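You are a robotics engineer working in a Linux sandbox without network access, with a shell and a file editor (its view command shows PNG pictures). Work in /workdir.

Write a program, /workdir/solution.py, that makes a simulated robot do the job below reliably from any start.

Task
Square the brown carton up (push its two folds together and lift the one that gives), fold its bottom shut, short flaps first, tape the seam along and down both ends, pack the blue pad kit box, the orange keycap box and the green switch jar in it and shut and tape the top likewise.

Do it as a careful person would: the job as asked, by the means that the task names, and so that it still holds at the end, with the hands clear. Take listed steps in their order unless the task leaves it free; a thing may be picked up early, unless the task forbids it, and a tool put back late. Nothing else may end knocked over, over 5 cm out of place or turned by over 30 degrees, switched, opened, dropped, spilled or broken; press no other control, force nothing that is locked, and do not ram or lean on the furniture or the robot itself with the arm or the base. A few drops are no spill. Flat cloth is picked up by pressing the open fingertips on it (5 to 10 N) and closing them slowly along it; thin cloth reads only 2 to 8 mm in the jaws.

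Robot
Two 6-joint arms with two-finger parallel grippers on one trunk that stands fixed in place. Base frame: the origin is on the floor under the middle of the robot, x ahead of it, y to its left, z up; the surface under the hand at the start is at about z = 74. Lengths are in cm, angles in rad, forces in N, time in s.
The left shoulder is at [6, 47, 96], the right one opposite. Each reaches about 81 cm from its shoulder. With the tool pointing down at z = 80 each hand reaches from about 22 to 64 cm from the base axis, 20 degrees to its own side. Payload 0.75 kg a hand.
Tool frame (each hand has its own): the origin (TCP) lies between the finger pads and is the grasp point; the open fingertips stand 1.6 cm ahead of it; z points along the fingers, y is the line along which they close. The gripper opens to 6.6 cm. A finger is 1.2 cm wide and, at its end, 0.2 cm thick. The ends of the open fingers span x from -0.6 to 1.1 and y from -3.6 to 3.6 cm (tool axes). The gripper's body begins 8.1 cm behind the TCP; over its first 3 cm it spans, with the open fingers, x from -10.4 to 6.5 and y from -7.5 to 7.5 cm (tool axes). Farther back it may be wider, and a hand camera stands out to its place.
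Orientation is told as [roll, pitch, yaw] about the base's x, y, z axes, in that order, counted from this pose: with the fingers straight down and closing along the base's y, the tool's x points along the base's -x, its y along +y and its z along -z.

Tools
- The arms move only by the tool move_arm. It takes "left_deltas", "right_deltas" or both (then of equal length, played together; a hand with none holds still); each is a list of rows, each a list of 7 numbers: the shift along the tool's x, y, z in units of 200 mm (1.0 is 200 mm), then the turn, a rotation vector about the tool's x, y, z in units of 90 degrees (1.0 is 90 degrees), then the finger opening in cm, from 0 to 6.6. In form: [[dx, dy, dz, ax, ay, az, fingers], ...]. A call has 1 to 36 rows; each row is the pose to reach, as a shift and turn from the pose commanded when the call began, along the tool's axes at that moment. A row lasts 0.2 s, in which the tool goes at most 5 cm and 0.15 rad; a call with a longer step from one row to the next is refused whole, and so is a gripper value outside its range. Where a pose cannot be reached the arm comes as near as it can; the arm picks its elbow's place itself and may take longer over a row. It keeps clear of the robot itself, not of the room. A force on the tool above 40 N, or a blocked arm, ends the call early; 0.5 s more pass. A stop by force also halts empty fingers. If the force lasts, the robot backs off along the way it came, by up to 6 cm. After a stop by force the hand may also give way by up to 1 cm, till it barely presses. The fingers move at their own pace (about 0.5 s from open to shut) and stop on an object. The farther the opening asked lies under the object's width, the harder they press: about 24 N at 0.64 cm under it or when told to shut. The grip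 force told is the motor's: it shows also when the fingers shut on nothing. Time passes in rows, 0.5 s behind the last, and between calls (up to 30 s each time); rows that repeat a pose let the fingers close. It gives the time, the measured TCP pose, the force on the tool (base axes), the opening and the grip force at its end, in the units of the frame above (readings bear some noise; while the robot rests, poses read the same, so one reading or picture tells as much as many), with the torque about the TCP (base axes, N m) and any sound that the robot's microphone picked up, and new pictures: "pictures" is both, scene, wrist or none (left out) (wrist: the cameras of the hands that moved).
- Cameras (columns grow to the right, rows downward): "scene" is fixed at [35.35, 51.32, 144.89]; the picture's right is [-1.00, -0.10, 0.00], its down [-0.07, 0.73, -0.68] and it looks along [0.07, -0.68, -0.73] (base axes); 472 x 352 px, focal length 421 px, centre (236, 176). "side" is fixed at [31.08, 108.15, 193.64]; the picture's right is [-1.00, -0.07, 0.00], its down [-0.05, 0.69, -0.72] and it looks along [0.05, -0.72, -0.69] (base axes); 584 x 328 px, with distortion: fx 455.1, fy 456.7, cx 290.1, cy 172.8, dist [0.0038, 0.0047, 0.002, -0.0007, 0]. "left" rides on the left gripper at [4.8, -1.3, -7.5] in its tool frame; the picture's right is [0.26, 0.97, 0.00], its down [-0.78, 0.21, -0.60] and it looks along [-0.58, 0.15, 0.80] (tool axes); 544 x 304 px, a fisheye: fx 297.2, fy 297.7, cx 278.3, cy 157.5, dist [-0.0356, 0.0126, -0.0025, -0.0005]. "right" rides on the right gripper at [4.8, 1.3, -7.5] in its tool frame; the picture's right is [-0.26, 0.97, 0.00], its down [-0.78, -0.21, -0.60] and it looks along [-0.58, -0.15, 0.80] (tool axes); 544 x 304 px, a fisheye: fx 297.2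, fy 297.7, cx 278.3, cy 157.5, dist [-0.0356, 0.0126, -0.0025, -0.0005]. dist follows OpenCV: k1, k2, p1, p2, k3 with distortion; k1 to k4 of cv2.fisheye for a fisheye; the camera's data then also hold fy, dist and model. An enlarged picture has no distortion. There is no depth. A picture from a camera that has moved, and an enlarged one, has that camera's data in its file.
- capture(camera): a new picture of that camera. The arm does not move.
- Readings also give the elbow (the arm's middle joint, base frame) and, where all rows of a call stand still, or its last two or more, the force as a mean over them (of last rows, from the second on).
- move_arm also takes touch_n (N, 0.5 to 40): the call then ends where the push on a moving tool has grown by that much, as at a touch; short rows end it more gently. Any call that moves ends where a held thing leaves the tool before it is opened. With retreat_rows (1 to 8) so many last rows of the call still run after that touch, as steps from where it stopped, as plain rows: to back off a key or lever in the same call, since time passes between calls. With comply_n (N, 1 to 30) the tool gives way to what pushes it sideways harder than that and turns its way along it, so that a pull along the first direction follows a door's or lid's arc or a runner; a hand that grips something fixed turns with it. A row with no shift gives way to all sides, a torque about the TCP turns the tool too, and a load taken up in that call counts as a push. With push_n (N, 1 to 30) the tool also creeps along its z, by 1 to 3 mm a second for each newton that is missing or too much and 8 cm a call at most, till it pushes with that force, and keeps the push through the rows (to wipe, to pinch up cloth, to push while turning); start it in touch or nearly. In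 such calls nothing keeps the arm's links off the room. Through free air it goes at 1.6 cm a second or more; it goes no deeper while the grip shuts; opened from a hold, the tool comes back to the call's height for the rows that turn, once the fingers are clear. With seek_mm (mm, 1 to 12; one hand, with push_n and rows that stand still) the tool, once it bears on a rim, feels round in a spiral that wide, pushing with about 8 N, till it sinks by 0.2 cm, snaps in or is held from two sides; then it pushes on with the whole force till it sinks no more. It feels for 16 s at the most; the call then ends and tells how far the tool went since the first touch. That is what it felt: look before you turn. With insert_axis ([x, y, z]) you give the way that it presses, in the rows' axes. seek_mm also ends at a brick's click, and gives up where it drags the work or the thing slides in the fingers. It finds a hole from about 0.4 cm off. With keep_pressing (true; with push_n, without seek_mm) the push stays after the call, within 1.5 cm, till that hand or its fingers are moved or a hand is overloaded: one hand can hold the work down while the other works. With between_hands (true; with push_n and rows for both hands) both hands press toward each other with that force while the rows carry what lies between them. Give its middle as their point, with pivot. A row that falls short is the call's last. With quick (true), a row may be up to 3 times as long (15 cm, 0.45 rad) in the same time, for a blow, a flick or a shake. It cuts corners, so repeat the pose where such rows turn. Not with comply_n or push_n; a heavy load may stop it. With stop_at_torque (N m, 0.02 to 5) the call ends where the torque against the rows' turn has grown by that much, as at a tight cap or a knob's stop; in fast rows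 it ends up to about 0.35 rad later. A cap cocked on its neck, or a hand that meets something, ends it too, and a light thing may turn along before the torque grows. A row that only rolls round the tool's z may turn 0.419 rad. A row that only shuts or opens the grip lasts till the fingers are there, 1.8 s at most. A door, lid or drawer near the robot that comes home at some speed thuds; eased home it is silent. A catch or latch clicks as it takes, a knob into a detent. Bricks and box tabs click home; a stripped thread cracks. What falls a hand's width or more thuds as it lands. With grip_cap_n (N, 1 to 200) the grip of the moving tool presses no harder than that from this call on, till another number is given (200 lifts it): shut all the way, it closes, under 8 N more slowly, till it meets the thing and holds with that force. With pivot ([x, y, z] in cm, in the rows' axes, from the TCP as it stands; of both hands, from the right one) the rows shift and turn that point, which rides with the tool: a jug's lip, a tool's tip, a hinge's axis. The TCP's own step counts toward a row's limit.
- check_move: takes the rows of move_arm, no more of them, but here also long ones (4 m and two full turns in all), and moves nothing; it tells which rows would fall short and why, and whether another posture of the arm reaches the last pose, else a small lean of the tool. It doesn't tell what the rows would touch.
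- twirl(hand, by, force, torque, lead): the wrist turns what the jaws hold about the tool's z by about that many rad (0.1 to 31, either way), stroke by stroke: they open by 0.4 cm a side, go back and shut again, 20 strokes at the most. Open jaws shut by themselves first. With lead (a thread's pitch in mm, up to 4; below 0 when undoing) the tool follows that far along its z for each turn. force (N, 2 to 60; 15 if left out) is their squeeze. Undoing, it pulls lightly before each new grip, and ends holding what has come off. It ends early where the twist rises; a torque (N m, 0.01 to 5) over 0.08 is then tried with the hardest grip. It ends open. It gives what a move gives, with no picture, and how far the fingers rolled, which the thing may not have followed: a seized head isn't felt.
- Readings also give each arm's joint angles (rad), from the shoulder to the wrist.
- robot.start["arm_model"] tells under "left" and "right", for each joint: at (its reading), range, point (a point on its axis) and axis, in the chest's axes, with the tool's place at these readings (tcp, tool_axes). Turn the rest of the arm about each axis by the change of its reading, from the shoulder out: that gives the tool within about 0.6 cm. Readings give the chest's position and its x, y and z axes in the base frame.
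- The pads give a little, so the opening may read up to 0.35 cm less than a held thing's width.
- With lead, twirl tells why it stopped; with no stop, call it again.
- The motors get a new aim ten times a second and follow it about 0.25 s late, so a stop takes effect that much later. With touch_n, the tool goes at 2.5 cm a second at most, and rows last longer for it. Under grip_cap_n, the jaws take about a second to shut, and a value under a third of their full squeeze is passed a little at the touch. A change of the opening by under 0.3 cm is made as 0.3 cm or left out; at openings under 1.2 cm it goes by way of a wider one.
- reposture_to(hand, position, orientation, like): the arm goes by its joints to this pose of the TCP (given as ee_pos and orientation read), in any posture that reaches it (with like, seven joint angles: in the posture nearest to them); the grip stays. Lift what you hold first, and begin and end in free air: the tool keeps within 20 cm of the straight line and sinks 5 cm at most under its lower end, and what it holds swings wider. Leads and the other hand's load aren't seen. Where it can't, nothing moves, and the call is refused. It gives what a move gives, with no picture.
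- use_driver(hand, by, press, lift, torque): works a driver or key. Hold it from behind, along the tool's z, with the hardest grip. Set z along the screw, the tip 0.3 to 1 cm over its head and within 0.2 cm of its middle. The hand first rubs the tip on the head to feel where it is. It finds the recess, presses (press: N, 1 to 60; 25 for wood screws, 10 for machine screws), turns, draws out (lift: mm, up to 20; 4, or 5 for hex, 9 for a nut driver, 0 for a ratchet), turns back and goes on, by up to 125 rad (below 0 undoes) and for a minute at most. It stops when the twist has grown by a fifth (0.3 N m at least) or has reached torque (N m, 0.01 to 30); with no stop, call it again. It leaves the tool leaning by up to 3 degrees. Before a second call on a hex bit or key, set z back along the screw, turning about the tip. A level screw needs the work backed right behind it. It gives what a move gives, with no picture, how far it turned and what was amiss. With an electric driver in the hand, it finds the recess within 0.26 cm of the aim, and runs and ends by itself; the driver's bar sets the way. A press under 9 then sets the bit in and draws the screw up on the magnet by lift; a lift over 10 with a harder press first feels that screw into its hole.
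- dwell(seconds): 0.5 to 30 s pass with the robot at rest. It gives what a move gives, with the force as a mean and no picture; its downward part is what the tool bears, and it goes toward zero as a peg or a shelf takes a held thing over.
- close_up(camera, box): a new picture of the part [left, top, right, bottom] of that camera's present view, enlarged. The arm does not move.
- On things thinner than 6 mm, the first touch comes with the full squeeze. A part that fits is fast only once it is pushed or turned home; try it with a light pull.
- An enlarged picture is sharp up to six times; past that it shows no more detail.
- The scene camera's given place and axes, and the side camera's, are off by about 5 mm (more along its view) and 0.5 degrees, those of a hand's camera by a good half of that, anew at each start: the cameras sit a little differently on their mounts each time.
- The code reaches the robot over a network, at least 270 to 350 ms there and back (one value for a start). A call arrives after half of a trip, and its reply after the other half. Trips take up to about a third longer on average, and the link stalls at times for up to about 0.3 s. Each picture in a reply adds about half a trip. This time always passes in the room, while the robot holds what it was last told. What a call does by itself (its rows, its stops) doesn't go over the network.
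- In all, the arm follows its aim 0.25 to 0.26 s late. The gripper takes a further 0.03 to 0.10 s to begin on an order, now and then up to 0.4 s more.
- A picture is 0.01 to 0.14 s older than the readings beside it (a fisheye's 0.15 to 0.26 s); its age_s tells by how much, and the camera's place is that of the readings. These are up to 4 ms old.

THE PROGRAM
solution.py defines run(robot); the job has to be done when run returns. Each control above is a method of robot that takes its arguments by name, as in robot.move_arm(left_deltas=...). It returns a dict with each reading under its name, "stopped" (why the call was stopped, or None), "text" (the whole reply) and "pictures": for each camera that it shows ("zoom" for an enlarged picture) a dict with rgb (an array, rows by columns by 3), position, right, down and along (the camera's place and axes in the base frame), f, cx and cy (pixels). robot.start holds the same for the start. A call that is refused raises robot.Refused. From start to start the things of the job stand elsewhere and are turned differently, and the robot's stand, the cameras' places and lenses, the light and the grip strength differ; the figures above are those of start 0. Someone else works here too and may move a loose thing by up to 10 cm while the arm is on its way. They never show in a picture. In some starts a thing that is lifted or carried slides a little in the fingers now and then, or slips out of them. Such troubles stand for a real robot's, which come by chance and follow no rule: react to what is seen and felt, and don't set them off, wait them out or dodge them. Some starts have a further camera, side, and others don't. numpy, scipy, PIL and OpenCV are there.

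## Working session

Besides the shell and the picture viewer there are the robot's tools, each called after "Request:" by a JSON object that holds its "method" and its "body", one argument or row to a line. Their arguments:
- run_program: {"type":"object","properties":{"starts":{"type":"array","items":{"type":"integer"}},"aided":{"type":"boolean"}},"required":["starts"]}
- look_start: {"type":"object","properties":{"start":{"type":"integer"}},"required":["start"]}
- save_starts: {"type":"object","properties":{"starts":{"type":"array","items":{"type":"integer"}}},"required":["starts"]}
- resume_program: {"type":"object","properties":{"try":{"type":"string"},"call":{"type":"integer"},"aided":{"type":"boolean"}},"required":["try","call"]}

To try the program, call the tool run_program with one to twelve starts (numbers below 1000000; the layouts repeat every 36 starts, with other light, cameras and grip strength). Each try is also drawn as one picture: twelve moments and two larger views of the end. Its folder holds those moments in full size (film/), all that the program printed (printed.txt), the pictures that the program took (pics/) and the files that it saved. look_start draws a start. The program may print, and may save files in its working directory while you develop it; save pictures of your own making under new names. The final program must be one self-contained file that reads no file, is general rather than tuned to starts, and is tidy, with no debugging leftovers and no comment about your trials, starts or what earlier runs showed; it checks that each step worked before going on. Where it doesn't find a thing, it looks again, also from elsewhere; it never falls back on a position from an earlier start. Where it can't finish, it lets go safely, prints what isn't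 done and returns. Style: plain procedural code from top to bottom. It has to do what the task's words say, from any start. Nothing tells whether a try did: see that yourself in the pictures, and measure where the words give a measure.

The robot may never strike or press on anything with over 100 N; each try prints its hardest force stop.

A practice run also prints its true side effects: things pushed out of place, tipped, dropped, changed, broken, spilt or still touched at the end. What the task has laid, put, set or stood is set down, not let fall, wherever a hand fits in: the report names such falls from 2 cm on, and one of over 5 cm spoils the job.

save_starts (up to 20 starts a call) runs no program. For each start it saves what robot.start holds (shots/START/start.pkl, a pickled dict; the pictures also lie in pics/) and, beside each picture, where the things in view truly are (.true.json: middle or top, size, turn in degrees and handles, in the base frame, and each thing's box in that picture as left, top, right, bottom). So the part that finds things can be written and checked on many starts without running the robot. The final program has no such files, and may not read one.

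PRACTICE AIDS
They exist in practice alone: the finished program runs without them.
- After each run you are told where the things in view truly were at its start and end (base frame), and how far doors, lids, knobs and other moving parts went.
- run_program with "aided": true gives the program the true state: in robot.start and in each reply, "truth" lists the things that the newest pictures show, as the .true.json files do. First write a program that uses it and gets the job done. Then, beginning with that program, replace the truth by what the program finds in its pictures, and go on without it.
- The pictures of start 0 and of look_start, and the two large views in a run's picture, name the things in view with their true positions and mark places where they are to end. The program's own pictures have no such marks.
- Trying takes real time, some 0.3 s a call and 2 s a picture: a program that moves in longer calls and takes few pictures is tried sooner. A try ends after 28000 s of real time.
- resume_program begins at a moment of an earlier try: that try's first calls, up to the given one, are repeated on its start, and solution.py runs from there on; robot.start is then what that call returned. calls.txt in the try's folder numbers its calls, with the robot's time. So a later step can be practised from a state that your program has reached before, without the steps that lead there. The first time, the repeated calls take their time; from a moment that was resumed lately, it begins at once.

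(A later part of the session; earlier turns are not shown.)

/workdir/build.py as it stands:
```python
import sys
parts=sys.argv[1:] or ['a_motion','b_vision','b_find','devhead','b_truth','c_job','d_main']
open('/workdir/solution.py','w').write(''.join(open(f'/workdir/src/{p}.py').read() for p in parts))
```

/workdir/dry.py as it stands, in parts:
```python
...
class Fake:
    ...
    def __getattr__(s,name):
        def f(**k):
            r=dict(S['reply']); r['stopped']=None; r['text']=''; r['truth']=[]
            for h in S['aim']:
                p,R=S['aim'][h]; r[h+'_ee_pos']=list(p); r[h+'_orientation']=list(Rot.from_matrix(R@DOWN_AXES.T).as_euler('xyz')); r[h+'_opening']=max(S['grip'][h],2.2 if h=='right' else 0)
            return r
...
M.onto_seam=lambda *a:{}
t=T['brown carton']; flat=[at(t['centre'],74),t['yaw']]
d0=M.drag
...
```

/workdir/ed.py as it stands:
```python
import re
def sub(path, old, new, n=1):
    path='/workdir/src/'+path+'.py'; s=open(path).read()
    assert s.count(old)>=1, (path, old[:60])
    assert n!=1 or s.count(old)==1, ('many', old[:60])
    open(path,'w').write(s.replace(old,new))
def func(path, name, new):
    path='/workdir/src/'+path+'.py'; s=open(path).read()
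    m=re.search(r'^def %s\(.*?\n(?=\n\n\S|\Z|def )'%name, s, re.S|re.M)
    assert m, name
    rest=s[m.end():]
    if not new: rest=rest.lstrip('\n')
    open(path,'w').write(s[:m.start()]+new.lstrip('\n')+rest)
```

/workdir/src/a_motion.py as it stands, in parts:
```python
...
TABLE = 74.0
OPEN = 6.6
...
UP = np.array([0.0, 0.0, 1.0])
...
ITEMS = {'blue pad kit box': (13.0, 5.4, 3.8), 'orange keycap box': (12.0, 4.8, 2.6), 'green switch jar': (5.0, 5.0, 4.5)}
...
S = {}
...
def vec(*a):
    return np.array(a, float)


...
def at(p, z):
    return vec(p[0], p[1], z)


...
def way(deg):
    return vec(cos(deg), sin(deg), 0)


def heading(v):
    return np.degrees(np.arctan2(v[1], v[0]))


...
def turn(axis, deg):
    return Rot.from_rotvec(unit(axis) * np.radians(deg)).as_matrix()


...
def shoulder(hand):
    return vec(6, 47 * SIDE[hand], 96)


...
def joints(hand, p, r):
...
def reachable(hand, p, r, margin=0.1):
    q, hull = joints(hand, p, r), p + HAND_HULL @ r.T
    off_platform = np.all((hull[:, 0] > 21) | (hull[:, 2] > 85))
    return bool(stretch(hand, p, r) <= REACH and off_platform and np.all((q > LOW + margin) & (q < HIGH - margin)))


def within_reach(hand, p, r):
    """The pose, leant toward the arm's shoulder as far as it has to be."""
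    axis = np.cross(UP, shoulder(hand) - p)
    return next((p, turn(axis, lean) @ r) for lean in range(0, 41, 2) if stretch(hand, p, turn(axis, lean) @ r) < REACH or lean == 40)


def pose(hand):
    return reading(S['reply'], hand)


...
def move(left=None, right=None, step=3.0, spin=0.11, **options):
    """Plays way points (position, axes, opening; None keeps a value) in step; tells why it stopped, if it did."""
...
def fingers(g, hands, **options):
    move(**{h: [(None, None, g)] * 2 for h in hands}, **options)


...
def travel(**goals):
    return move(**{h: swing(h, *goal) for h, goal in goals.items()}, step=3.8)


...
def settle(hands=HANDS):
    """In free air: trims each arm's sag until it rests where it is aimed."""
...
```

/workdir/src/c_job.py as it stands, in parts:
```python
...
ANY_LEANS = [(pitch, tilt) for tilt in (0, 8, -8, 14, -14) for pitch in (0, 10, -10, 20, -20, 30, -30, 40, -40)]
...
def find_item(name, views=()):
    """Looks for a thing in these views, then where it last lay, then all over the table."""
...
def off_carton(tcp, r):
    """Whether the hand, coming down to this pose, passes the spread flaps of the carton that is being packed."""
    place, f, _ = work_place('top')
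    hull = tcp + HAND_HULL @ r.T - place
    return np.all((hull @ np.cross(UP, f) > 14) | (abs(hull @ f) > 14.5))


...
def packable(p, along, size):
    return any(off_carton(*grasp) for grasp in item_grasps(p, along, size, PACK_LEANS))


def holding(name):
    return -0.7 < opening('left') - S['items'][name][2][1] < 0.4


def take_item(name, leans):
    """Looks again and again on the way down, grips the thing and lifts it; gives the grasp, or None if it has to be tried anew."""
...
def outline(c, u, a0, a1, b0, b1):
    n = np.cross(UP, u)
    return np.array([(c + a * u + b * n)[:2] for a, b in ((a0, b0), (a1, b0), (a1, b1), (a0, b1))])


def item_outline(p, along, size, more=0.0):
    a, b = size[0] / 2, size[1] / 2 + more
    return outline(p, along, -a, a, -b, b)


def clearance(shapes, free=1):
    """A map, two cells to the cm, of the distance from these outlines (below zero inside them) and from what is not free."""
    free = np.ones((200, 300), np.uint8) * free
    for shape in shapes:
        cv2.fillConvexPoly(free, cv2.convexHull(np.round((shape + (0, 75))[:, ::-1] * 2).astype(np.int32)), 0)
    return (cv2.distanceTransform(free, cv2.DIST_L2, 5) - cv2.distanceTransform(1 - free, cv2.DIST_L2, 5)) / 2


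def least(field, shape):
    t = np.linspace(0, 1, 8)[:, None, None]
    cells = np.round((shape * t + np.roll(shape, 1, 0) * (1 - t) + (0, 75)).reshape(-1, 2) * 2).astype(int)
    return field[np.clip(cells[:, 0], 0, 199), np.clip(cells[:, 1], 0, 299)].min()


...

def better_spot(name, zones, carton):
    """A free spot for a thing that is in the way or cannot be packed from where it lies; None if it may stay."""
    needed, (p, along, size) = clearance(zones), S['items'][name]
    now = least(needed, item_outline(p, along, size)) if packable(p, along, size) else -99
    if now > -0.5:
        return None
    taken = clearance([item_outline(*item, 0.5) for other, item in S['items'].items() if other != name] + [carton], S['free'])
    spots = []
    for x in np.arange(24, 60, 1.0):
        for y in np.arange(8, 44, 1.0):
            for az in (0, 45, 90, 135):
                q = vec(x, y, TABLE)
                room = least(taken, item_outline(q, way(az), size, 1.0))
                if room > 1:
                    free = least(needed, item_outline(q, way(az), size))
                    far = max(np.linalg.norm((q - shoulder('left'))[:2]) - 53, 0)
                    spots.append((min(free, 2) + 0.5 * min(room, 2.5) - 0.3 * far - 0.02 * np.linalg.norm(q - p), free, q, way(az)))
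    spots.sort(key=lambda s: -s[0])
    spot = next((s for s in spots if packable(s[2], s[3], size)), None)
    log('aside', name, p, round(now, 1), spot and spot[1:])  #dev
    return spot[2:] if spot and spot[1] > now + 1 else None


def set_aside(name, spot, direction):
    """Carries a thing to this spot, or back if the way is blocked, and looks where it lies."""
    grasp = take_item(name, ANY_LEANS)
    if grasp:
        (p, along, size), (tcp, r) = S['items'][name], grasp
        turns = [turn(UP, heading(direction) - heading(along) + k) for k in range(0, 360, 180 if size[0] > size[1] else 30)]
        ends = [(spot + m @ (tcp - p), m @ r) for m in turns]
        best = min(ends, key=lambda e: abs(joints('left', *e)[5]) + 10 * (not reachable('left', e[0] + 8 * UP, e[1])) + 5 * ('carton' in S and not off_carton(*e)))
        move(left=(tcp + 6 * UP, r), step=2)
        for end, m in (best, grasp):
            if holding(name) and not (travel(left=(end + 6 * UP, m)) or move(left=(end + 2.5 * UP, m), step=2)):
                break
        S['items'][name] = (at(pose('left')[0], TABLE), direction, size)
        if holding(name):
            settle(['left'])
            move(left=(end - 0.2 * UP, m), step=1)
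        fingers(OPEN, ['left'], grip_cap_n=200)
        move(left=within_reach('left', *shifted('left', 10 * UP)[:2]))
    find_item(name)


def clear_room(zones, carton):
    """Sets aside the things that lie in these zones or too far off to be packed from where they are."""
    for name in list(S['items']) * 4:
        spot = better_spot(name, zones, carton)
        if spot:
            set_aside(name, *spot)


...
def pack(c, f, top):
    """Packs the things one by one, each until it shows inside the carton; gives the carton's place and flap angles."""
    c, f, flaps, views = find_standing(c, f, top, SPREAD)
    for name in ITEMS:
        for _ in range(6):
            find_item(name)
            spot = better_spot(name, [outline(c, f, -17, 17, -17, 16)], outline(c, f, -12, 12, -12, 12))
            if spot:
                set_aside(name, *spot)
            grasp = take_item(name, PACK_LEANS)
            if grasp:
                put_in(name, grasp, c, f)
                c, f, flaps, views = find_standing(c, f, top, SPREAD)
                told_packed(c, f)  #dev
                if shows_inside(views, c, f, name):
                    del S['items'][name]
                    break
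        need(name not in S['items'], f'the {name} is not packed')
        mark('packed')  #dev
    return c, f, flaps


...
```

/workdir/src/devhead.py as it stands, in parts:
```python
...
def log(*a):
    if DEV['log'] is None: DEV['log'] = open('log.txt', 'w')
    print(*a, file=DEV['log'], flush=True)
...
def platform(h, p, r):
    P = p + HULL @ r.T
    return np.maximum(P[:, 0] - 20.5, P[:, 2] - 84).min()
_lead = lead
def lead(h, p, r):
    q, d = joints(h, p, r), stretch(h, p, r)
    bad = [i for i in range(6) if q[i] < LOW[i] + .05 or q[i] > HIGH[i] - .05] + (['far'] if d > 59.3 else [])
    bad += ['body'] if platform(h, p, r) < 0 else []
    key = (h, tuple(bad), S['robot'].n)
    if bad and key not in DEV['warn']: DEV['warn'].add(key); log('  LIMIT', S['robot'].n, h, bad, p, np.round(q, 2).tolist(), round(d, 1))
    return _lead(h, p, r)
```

```bash
cd /workdir; export OMP_NUM_THREADS=1 OPENBLAS_NUM_THREADS=1; ls shots | tr '\n' ' '; python3 dry.py 3 v 2>&1 | cut -c1-170 | grep -v marks
```

```text
0 1 10 11 12 13 14 15 16 17 18 19 2 20 21 22 23 24 25 26 27 28 29 3 30 31 32 33 34 35 4 5 6 7 8 9 edge 18.0 18
aside blue pad kit box [26.2 10.4 74. ] -99 (np.float32(2.0), array([28., 23., 74.]), array([1., 0., 0.]))
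aside orange keycap box [39.9  3.9 74. ] -99 (np.float32(2.0), array([51., 19., 74.]), array([-0.7,  0.7,  0. ]))
aside green switch jar [50.4  4.8 74. ] -99 (np.float32(2.0), array([42., 25., 74.]), array([-0.7,  0.7,  0. ]))
-- cleared | l d58.4 q3 0.15 q4 0.29..1.80 q5 1.30 | r d48.0 q3 0.27 q4 1.48..1.71 q5 0.88
-- tube | l d52.1 q3 0.14 q4 1.39..1.50 q5 0.17 | r d40.3 q3 0.19 q4 1.64..1.74 q5 0.60
-- tube | l d52.9 q3 0.08 q4 1.39..1.48 q5 0.27 | r d52.5 q3 0.18 q4 0.73..1.68 q5 1.70
-- tube | l d52.9 q3 0.08 q4 1.48..1.54 q5 0.39 | r d58.0 q3 0.15 q4 0.86..1.78 q5 1.67
-- tube | l d58.1 q3 0.08 q4 0.86..1.62 q5 1.57 | r d42.8 q3 0.14 q4 0.61..1.55 q5 1.56
lift [1.6, 1.6] 1.3 0
hover [np.float64(0.14), np.float64(0.14)] span 38.77
given -0.23
-- tube | l d53.3 q3 0.91 q4 0.47..1.52 q5 0.70 | r d39.1 q3 0.93 q4 0.65..1.55 q5 0.80
press -0.6
-- tube | l d53.3 q3 1.49 q4 0.47..1.52 q5 0.63 | r d40.4 q3 0.91 q4 0.61..1.55 q5 0.59
-- standing | l d52.5 q3 0.07 q4 1.53..1.62 q5 0.33 | r d55.7 q3 1.75 q4 0.96..1.64 q5 1.13
placed? [2. 2. 0.] 0
placed? [0. 0. 0.] 0
  flap blocked
-- shorts | l d56.3 q3 1.51 q4 0.90..1.76 q5 0.75 | r d58.4 q3 2.14 q4 0.79..1.76 q5 1.11
-- longs | l d55.3 q3 0.96 q4 0.91..1.76 q5 0.54 | r d48.1 q3 1.20 q4 0.46..1.73 q5 0.89
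placed? [2. 2. 0.] 0
placed? [0. 0. 0.] 0
-- hover | l d57.0 q3 1.51 q4 1.02..1.76 q5 1.39 | r d55.1 q3 2.14 q4 0.53..1.73 q5 3.00
-- taped | l d54.3 q3 0.91 q4 0.70..1.24 q5 1.17 | r d54.5 q3 1.40 q4 0.84..1.47 q5 0.87
missing []
-- closed | l d54.5 q3 0.80 q4 0.79..1.76 q5 0.45 | r d53.9 q3 1.04 q4 0.51..1.73 q5 2.99
-- flipped | l d45.9 q3 1.91 q4 0.81..1.46 q5 2.47 | r d53.2 q3 2.42 q4 1.26..1.59 q5 2.56
placed? [2. 2. 0.] 0
placed? [0. 0. 0.] 0
-- spread | l d51.6 q3 1.74 q4 0.90..1.55 q5 2.64 | r d45.7 q3 2.38 q4 0.77..1.54 q5 2.78
-- packed | l d58.3 q3 0.44 q4 0.86..1.62 q5 2.59 | r d46.7 q3 0.08 q4 1.24..1.54 q5 1.20
-- packed | l d57.8 q3 0.14 q4 0.67..1.55 q5 0.89 | r d45.2 q3 0.08 q4 1.54..1.54 q5 0.33
-- packed | l d58.2 q3 0.24 q4 0.41..1.54 q5 0.93 | r d45.2 q3 0.08 q4 1.54..1.54 q5 0.33
  flap blocked
-- shorts | l d53.3 q3 0.56 q4 0.63..1.54 q5 0.87 | r d58.2 q3 0.51 q4 1.09..1.61 q5 0.75
  flap blocked
-- longs | l d53.7 q3 0.13 q4 0.90..1.54 q5 0.77 | r d45.2 q3 1.91 q4 0.25..1.54 q5 0.98
placed? [2. 2. 0.] 0
placed? [0. 0. 0.] 0
-- hover | l d51.1 q3 1.59 q4 0.89..1.62 q5 1.62 | r d53.0 q3 2.38 q4 0.53..1.54 q5 3.00
-- taped | l d49.1 q3 1.15 q4 0.50..0.97 q5 1.28 | r d52.3 q3 1.44 q4 0.65..1.41 q5 0.91
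missing []
-- closed | l d48.2 q3 0.93 q4 0.55..1.54 q5 0.48 | r d52.6 q3 1.09 q4 0.51..1.54 q5 2.99
END []
The carton is packed, shut and taped.
```

```bash
cd /workdir; export OMP_NUM_THREADS=1 OPENBLAS_NUM_THREADS=1; sed -i "s/^t=T\['brown carton'\]/t=T.get('brown carton') or dict(centre=[48.6,-23.3,74],yaw=-118)/; s/max(S\['grip'\]\[h\],2.2 if h=='right' else 0)/max(S['grip'][h],2.2 if h=='right' and sys._getframe(3).f_code.co_name!='flap_push' else 0)/" dry.py; cat > alld.sh <<'E'
#!/bin/bash
seq 0 35 | xargs -P2 -I{} sh -c "python3 dry.py {} > /tmp/dry_{}.txt 2>&1"
for i in $(seq 0 35); do echo -n "$i[$(grep -o 'aside' /tmp/dry_$i.txt | wc -l)] "; grep -oE 'LIMIT.*|aside.*None|END \[.+\]|Error.*' /tmp/dry_$i.txt | cut -c1-90 | head -3; done
E
chmod +x alld.sh; time ./alld.sh
```

```text
0[3] LIMIT 147 right ['body'] [31.9 -9.  89. ] [1.41, 0.58, 1.95, -1.59, 1.3, 0.95] 38.6
1[3] LIMIT 147 right ['body'] [31.9 -4.5 89. ] [1.42, 0.67, 1.76, -1.54, 1.32, 0.84] 43.1
2[3] LIMIT 147 right ['body'] [32.5 -9.  88.9] [1.39, 0.6, 1.95, -1.62, 1.33, 0.97] 38.8
3[3] 4[3] LIMIT 135 right ['body'] [31.9 -9.  89. ] [1.41, 0.58, 1.95, -1.59, 1.3, 0.95] 38.6
5[3] LIMIT 137 right ['body'] [31.9 -9.  89. ] [1.41, 0.58, 1.95, -1.59, 1.3, 0.95] 38.6
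6[2] LIMIT 130 right ['body'] [31.9 -2.  89. ] [1.43, 0.73, 1.64, -1.52, 1.32, 0.77] 45.5
7[3] LIMIT 147 right ['body'] [32.5 -9.  88.9] [1.39, 0.6, 1.95, -1.62, 1.33, 0.97] 38.8
8[3] 9[2] LIMIT 129 right ['body'] [31.9 -7.8 89. ] [1.41, 0.6, 1.9, -1.57, 1.31, 0.92] 39.8
10[3] LIMIT 137 right ['body'] [31.9 -9.  89. ] [1.41, 0.58, 1.95, -1.59, 1.3, 0.95] 38.6
11[3] LIMIT 147 right ['body'] [31.9 -2.8 89. ] [1.43, 0.71, 1.68, -1.53, 1.32, 0.79] 44.7
12[3] LIMIT 147 right ['body'] [31.9 -5.8 89. ] [1.42, 0.64, 1.82, -1.55, 1.31, 0.87] 41.8
13[3] LIMIT 137 right ['body'] [31.9 -9.  89. ] [1.41, 0.58, 1.95, -1.59, 1.3, 0.95] 38.6
14[5] LIMIT 130 right ['body'] [31.9 -1.5 89. ] [1.43, 0.74, 1.61, -1.52, 1.33, 0.76] 46.0
15[3] LIMIT 147 right ['body'] [31.9 -2.  89. ] [1.43, 0.73, 1.64, -1.52, 1.32, 0.77] 45.5
16[3] LIMIT 147 right ['body'] [31.9 -8.7 89. ] [1.41, 0.59, 1.94, -1.58, 1.31, 0.94] 38.9
17[2] LIMIT 130 right ['body'] [31.9 -4.  89. ] [1.42, 0.68, 1.73, -1.54, 1.32, 0.82] 43.6
18[3] LIMIT 146 right ['body'] [31.9 -9.  89. ] [1.41, 0.58, 1.95, -1.59, 1.3, 0.95] 38.6
LIMIT 250 right [5] [ 50.6 -54.6 102.6] [-0.14, 0.33, 1.23, -0.07, 1.59, -3.0] 52.6
LIMIT 463 right [5] [ 50.6 -54.6 102.6] [-0.14, 0.33, 1.23, -0.07, 1.59, -3.0] 52.6
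19[3] 20[3] LIMIT 146 right ['body'] [31.9 -2.  89. ] [1.43, 0.73, 1.64, -1.52, 1.32, 0.77] 45.5
21[4] LIMIT 73 left ['far'] [57.4 17.9 82.7] [0.52, 1.07, 0.58, 0.0, 1.49, 0.17] 59.5
LIMIT 73 left [1, 'far'] [58.6 18.1 82.4] [0.5, 1.19, 0.36, -0.0, 1.6, 0.41] 60.4
LIMIT 74 left [1, 'far'] [59.2 18.1 80.5] [0.5, 1.29, 0.21, -0.0, 1.64, 0.5] 60.7
22[3] LIMIT 147 right ['body'] [31.6 -2.  89. ] [1.44, 0.74, 1.64, -1.54, 1.35, 0.79] 45.5
23[3] LIMIT 147 right ['body'] [31.9 -6.4 89. ] [1.42, 0.63, 1.84, -1.56, 1.31, 0.89] 41.2
24[6] LIMIT 41 left ['body'] [26.4 28.  76.1] [0.75, 0.3, 2.38, 0.0, 0.46, 0.75] 27.9
LIMIT 42 left ['body'] [26.4 28.  76.1] [0.75, 0.3, 2.38, 0.0, 0.46, 0.75] 27.9
LIMIT 147 right ['body'] [31.9  3.2 89. ] [1.44, 0.86, 1.36, -1.48, 1.35, 0.62] 50.7
25[3] LIMIT 146 right ['body'] [31.9 -9.  89. ] [1.41, 0.58, 1.95, -1.59, 1.3, 0.95] 38.6
26[3] LIMIT 126 right ['body'] [32.   8.2 88.9] [1.46, 1.04, 1.01, -1.47, 1.39, 0.46] 55.7
27[3] LIMIT 147 right ['body'] [31.9 -9.  89. ] [1.41, 0.58, 1.95, -1.59, 1.3, 0.95] 38.6
28[2] LIMIT 130 right ['body'] [31.9 -2.  89. ] [1.43, 0.73, 1.64, -1.52, 1.32, 0.77] 45.5
29[6] LIMIT 41 left ['body'] [26.4 26.  76.1] [0.8, 0.32, 2.33, 0.0, 0.49, 0.8] 29.3
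LIMIT 42 left ['body'] [26.4 26.  76.1] [0.8, 0.32, 2.33, 0.0, 0.49, 0.8] 29.3
LIMIT 147 right ['body'] [31.9  4.1 89. ] [1.45, 0.88, 1.3, -1.47, 1.35, 0.59] 51.5
30[3] LIMIT 146 right ['body'] [31.9 -8.  89. ] [1.41, 0.6, 1.91, -1.58, 1.31, 0.93] 39.6
31[3] LIMIT 0 left ['far'] [ 28.8   2.  107.3] [1.1, 0.62, 0.6, 0.0, 1.92, 1.1] 59.4
LIMIT 136 right ['body'] [31.9 -9.  89. ] [1.41, 0.58, 1.95, -1.59, 1.3, 0.95] 38.6
32[2] LIMIT 130 right ['body'] [32.5 -2.  88.9] [1.42, 0.75, 1.63, -1.56, 1.34, 0.79] 45.7
33[3] LIMIT 127 right ['body'] [32.  -9.  88.9] [1.41, 0.6, 1.95, -1.61, 1.33, 0.97] 38.7
34[3] LIMIT 146 right ['body'] [31.9 -5.7 89. ] [1.42, 0.65, 1.81, -1.55, 1.31, 0.87] 41.9
35[3] LIMIT 147 right ['body'] [31.9 -9.  89. ] [1.41, 0.58, 1.95, -1.59, 1.3, 0.95] 38.6
real	3m0.510s
user	5m43.321s
sys	0m3.113s
```

```bash
cd /workdir; export OMP_NUM_THREADS=1 OPENBLAS_NUM_THREADS=1; cat > e1.py <<'E'
from ed import *
func('c_job','better_spot','''
def better_spots(name, zones, carton):
    """Free spots, the best first, for a thing that lies in these zones or cannot be packed from where it is; none if it may stay."""
    needed, (p, along, size) = clearance(zones), S['items'][name]
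    now = least(needed, item_outline(p, along, size)) if packable(p, along, size) else -99
    taken = clearance([item_outline(*item, 0.5) for other, item in S['items'].items() if other != name] + [carton], S['free'])
    spots = []
    for q in [vec(x, y, TABLE) for x in range(24, 60) for y in range(8, 44) if now < -0.5]:
        for direction in map(way, (0, 45, 90, 135) if size[0] > size[1] else [0]):
            room = least(taken, item_outline(q, direction, size, 1.0))
            free = least(needed, item_outline(q, direction, size)) if room > 1 else now
            if free > now + 1:
                far = max(np.linalg.norm((q - shoulder('left'))[:2]) - 53, 0)
                spots.append((min(free, 2) + 0.5 * min(room, 2.5) - 0.3 * far - 0.02 * np.linalg.norm(q - p), q, direction))
    return [spot[1:] for spot in sorted(spots, key=lambda spot: -spot[0])]


def placings(item, grasp, spots):
    """The poses within reach that set the held thing down on one of these spots, so that it can be packed from there."""
    (p, along, size), (tcp, r) = item, grasp
    for spot, direction in spots:
        if packable(spot, direction, size):
            turns = [turn(UP, heading(direction) - heading(along) + k) for k in range(0, 360, 180 if size[0] > size[1] else 30)]
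            for end, m in sorted(((spot + m @ (tcp - p), m @ r) for m in turns), key=lambda e: abs(joints('left', *e)[5])):
                if reachable('left', end, m) and reachable('left', end + 6 * UP, m) and ('carton' not in S or off_carton(end, m)):
                    yield end, m
''')
func('c_job','set_aside','''
def set_aside(name, spots):
    """Carries a thing to one of these spots, or back if the way is blocked, and looks where it lies."""
    if not any(packable(*spot, S['items'][name][2]) for spot in spots):
        return log('no spot', name[:4], S['items'][name][0]) if spots else None  #dev
        #final return
    grasp = take_item(name, ANY_LEANS)
    if grasp:
        (p, along, size), (tcp, r) = S['items'][name], grasp
        goals = next(placings(S['items'][name], grasp, spots), grasp), grasp
        log('aside', name[:4], p[:2], goals[0][0][:2])  #dev
        move(left=(tcp + 6 * UP, r), step=2)
        for end, m in goals:
            if holding(name) and not (travel(left=(end + 6 * UP, m)) or move(left=(end + 2.5 * UP, m), step=2)):
                break
        if holding(name):
            settle(['left'])
            move(left=(end - 0.2 * UP, m), step=1)
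        end, m = pose('left')
        S['items'][name] = (at(end + m @ r.T @ (p - tcp), TABLE), way(heading(m @ r.T @ along)), size)
        fingers(OPEN, ['left'], grip_cap_n=200)
        move(left=within_reach('left', end + 10 * UP, m))
    find_item(name)
''')
func('c_job','clear_room','''
def clear_room(zones, carton):
    for name in list(ITEMS) * 4:
        set_aside(name, better_spots(name, zones, carton))
''')
sub('c_job',"""            spot = better_spot(name, [outline(c, f, -17, 17, -17, 16)], outline(c, f, -12, 12, -12, 12))
            if spot:
                set_aside(name, *spot)
""","""            set_aside(name, better_spots(name, [outline(c, f, -17, 17, -17, 16)], outline(c, f, -12, 12, -12, 12)))
""")
sub('devhead',"P[:, 0] - 20.5","P[:, 0] - 19.9")
E
python3 e1.py; python3 build.py; ./alld.sh
```

```text
0[3] LIMIT 147 right ['body'] [31.9 -9.  89. ] [1.41, 0.58, 1.95, -1.59, 1.3, 0.95] 38.6
1[3] LIMIT 147 right ['body'] [31.9 -4.5 89. ] [1.42, 0.67, 1.76, -1.54, 1.32, 0.84] 43.1
2[3] 3[3] 4[3] LIMIT 135 right ['body'] [31.9 -9.  89. ] [1.41, 0.58, 1.95, -1.59, 1.3, 0.95] 38.6
5[3] LIMIT 137 right ['body'] [31.9 -9.  89. ] [1.41, 0.58, 1.95, -1.59, 1.3, 0.95] 38.6
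6[1] LIMIT 113 right ['body'] [31.9 -2.  89. ] [1.43, 0.73, 1.64, -1.52, 1.32, 0.77] 45.5
7[3] 8[3] 9[2] LIMIT 129 right ['body'] [31.9 -7.8 89. ] [1.41, 0.6, 1.9, -1.57, 1.31, 0.92] 39.8
10[3] LIMIT 136 right ['body'] [31.9 -9.  89. ] [1.41, 0.58, 1.95, -1.59, 1.3, 0.95] 38.6
11[3] LIMIT 147 right ['body'] [31.9 -2.8 89. ] [1.43, 0.71, 1.68, -1.53, 1.32, 0.79] 44.7
12[3] LIMIT 147 right ['body'] [31.9 -5.8 89. ] [1.42, 0.64, 1.82, -1.55, 1.31, 0.87] 41.8
13[3] LIMIT 137 right ['body'] [31.9 -9.  89. ] [1.41, 0.58, 1.95, -1.59, 1.3, 0.95] 38.6
14[2] LIMIT 130 right ['body'] [31.9 -1.5 89. ] [1.43, 0.74, 1.61, -1.52, 1.33, 0.76] 46.0
15[2] LIMIT 130 right ['body'] [31.9 -2.  89. ] [1.43, 0.73, 1.64, -1.52, 1.32, 0.77] 45.5
16[3] LIMIT 147 right ['body'] [31.9 -8.7 89. ] [1.41, 0.59, 1.94, -1.58, 1.31, 0.94] 38.9
17[2] LIMIT 130 right ['body'] [31.9 -4.  89. ] [1.42, 0.68, 1.73, -1.54, 1.32, 0.82] 43.6
18[3] LIMIT 146 right ['body'] [31.9 -9.  89. ] [1.41, 0.58, 1.95, -1.59, 1.3, 0.95] 38.6
LIMIT 250 right [5] [ 50.6 -54.6 102.6] [-0.14, 0.33, 1.23, -0.07, 1.59, -3.0] 52.6
LIMIT 463 right [5] [ 50.6 -54.6 102.6] [-0.14, 0.33, 1.23, -0.07, 1.59, -3.0] 52.6
19[4] 20[3] LIMIT 146 right ['body'] [31.9 -2.  89. ] [1.43, 0.73, 1.64, -1.52, 1.32, 0.77] 45.5
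21[4] LIMIT 154 right ['body'] [32.   4.  88.9] [1.45, 0.9, 1.31, -1.5, 1.37, 0.61] 51.5
22[3] LIMIT 147 right ['body'] [31.6 -2.  89. ] [1.44, 0.74, 1.64, -1.54, 1.35, 0.79] 45.5
23[3] LIMIT 147 right ['body'] [31.9 -6.4 89. ] [1.42, 0.63, 1.84, -1.56, 1.31, 0.89] 41.2
24[3] LIMIT 147 right ['body'] [31.9  3.2 89. ] [1.44, 0.86, 1.36, -1.48, 1.35, 0.62] 50.7
25[3] LIMIT 146 right ['body'] [31.9 -9.  89. ] [1.41, 0.58, 1.95, -1.59, 1.3, 0.95] 38.6
26[3] LIMIT 126 right ['body'] [32.   8.2 88.9] [1.46, 1.04, 1.01, -1.47, 1.39, 0.46] 55.7
27[3] LIMIT 147 right ['body'] [31.9 -9.  89. ] [1.41, 0.58, 1.95, -1.59, 1.3, 0.95] 38.6
28[1] LIMIT 113 right ['body'] [31.9 -2.  89. ] [1.43, 0.73, 1.64, -1.52, 1.32, 0.77] 45.5
29[3] LIMIT 147 right ['body'] [31.9  4.1 89. ] [1.45, 0.88, 1.3, -1.47, 1.35, 0.59] 51.5
30[3] LIMIT 146 right ['body'] [31.9 -8.  89. ] [1.41, 0.6, 1.91, -1.58, 1.31, 0.93] 39.6
31[3] LIMIT 0 left ['far'] [ 28.8   2.  107.3] [1.1, 0.62, 0.6, 0.0, 1.92, 1.1] 59.4
LIMIT 136 right ['body'] [31.9 -9.  89. ] [1.41, 0.58, 1.95, -1.59, 1.3, 0.95] 38.6
32[2] 33[3] LIMIT 127 right ['body'] [32.  -9.  88.9] [1.41, 0.6, 1.95, -1.61, 1.33, 0.97] 38.7
34[3] LIMIT 146 right ['body'] [31.9 -5.7 89. ] [1.42, 0.65, 1.81, -1.55, 1.31, 0.87] 41.9
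35[3] LIMIT 147 right ['body'] [31.9 -9.  89. ] [1.41, 0.58, 1.95, -1.59, 1.3, 0.95] 38.6
```

```bash
cd /workdir; sed -i "s/if platform(h, p, r) < 0 else/if platform(h, p, r) < -1.5 else/" src/devhead.py; python3 build.py; python3 dry.py 4 2>&1 | grep -c LIMIT
```

```text
0
```

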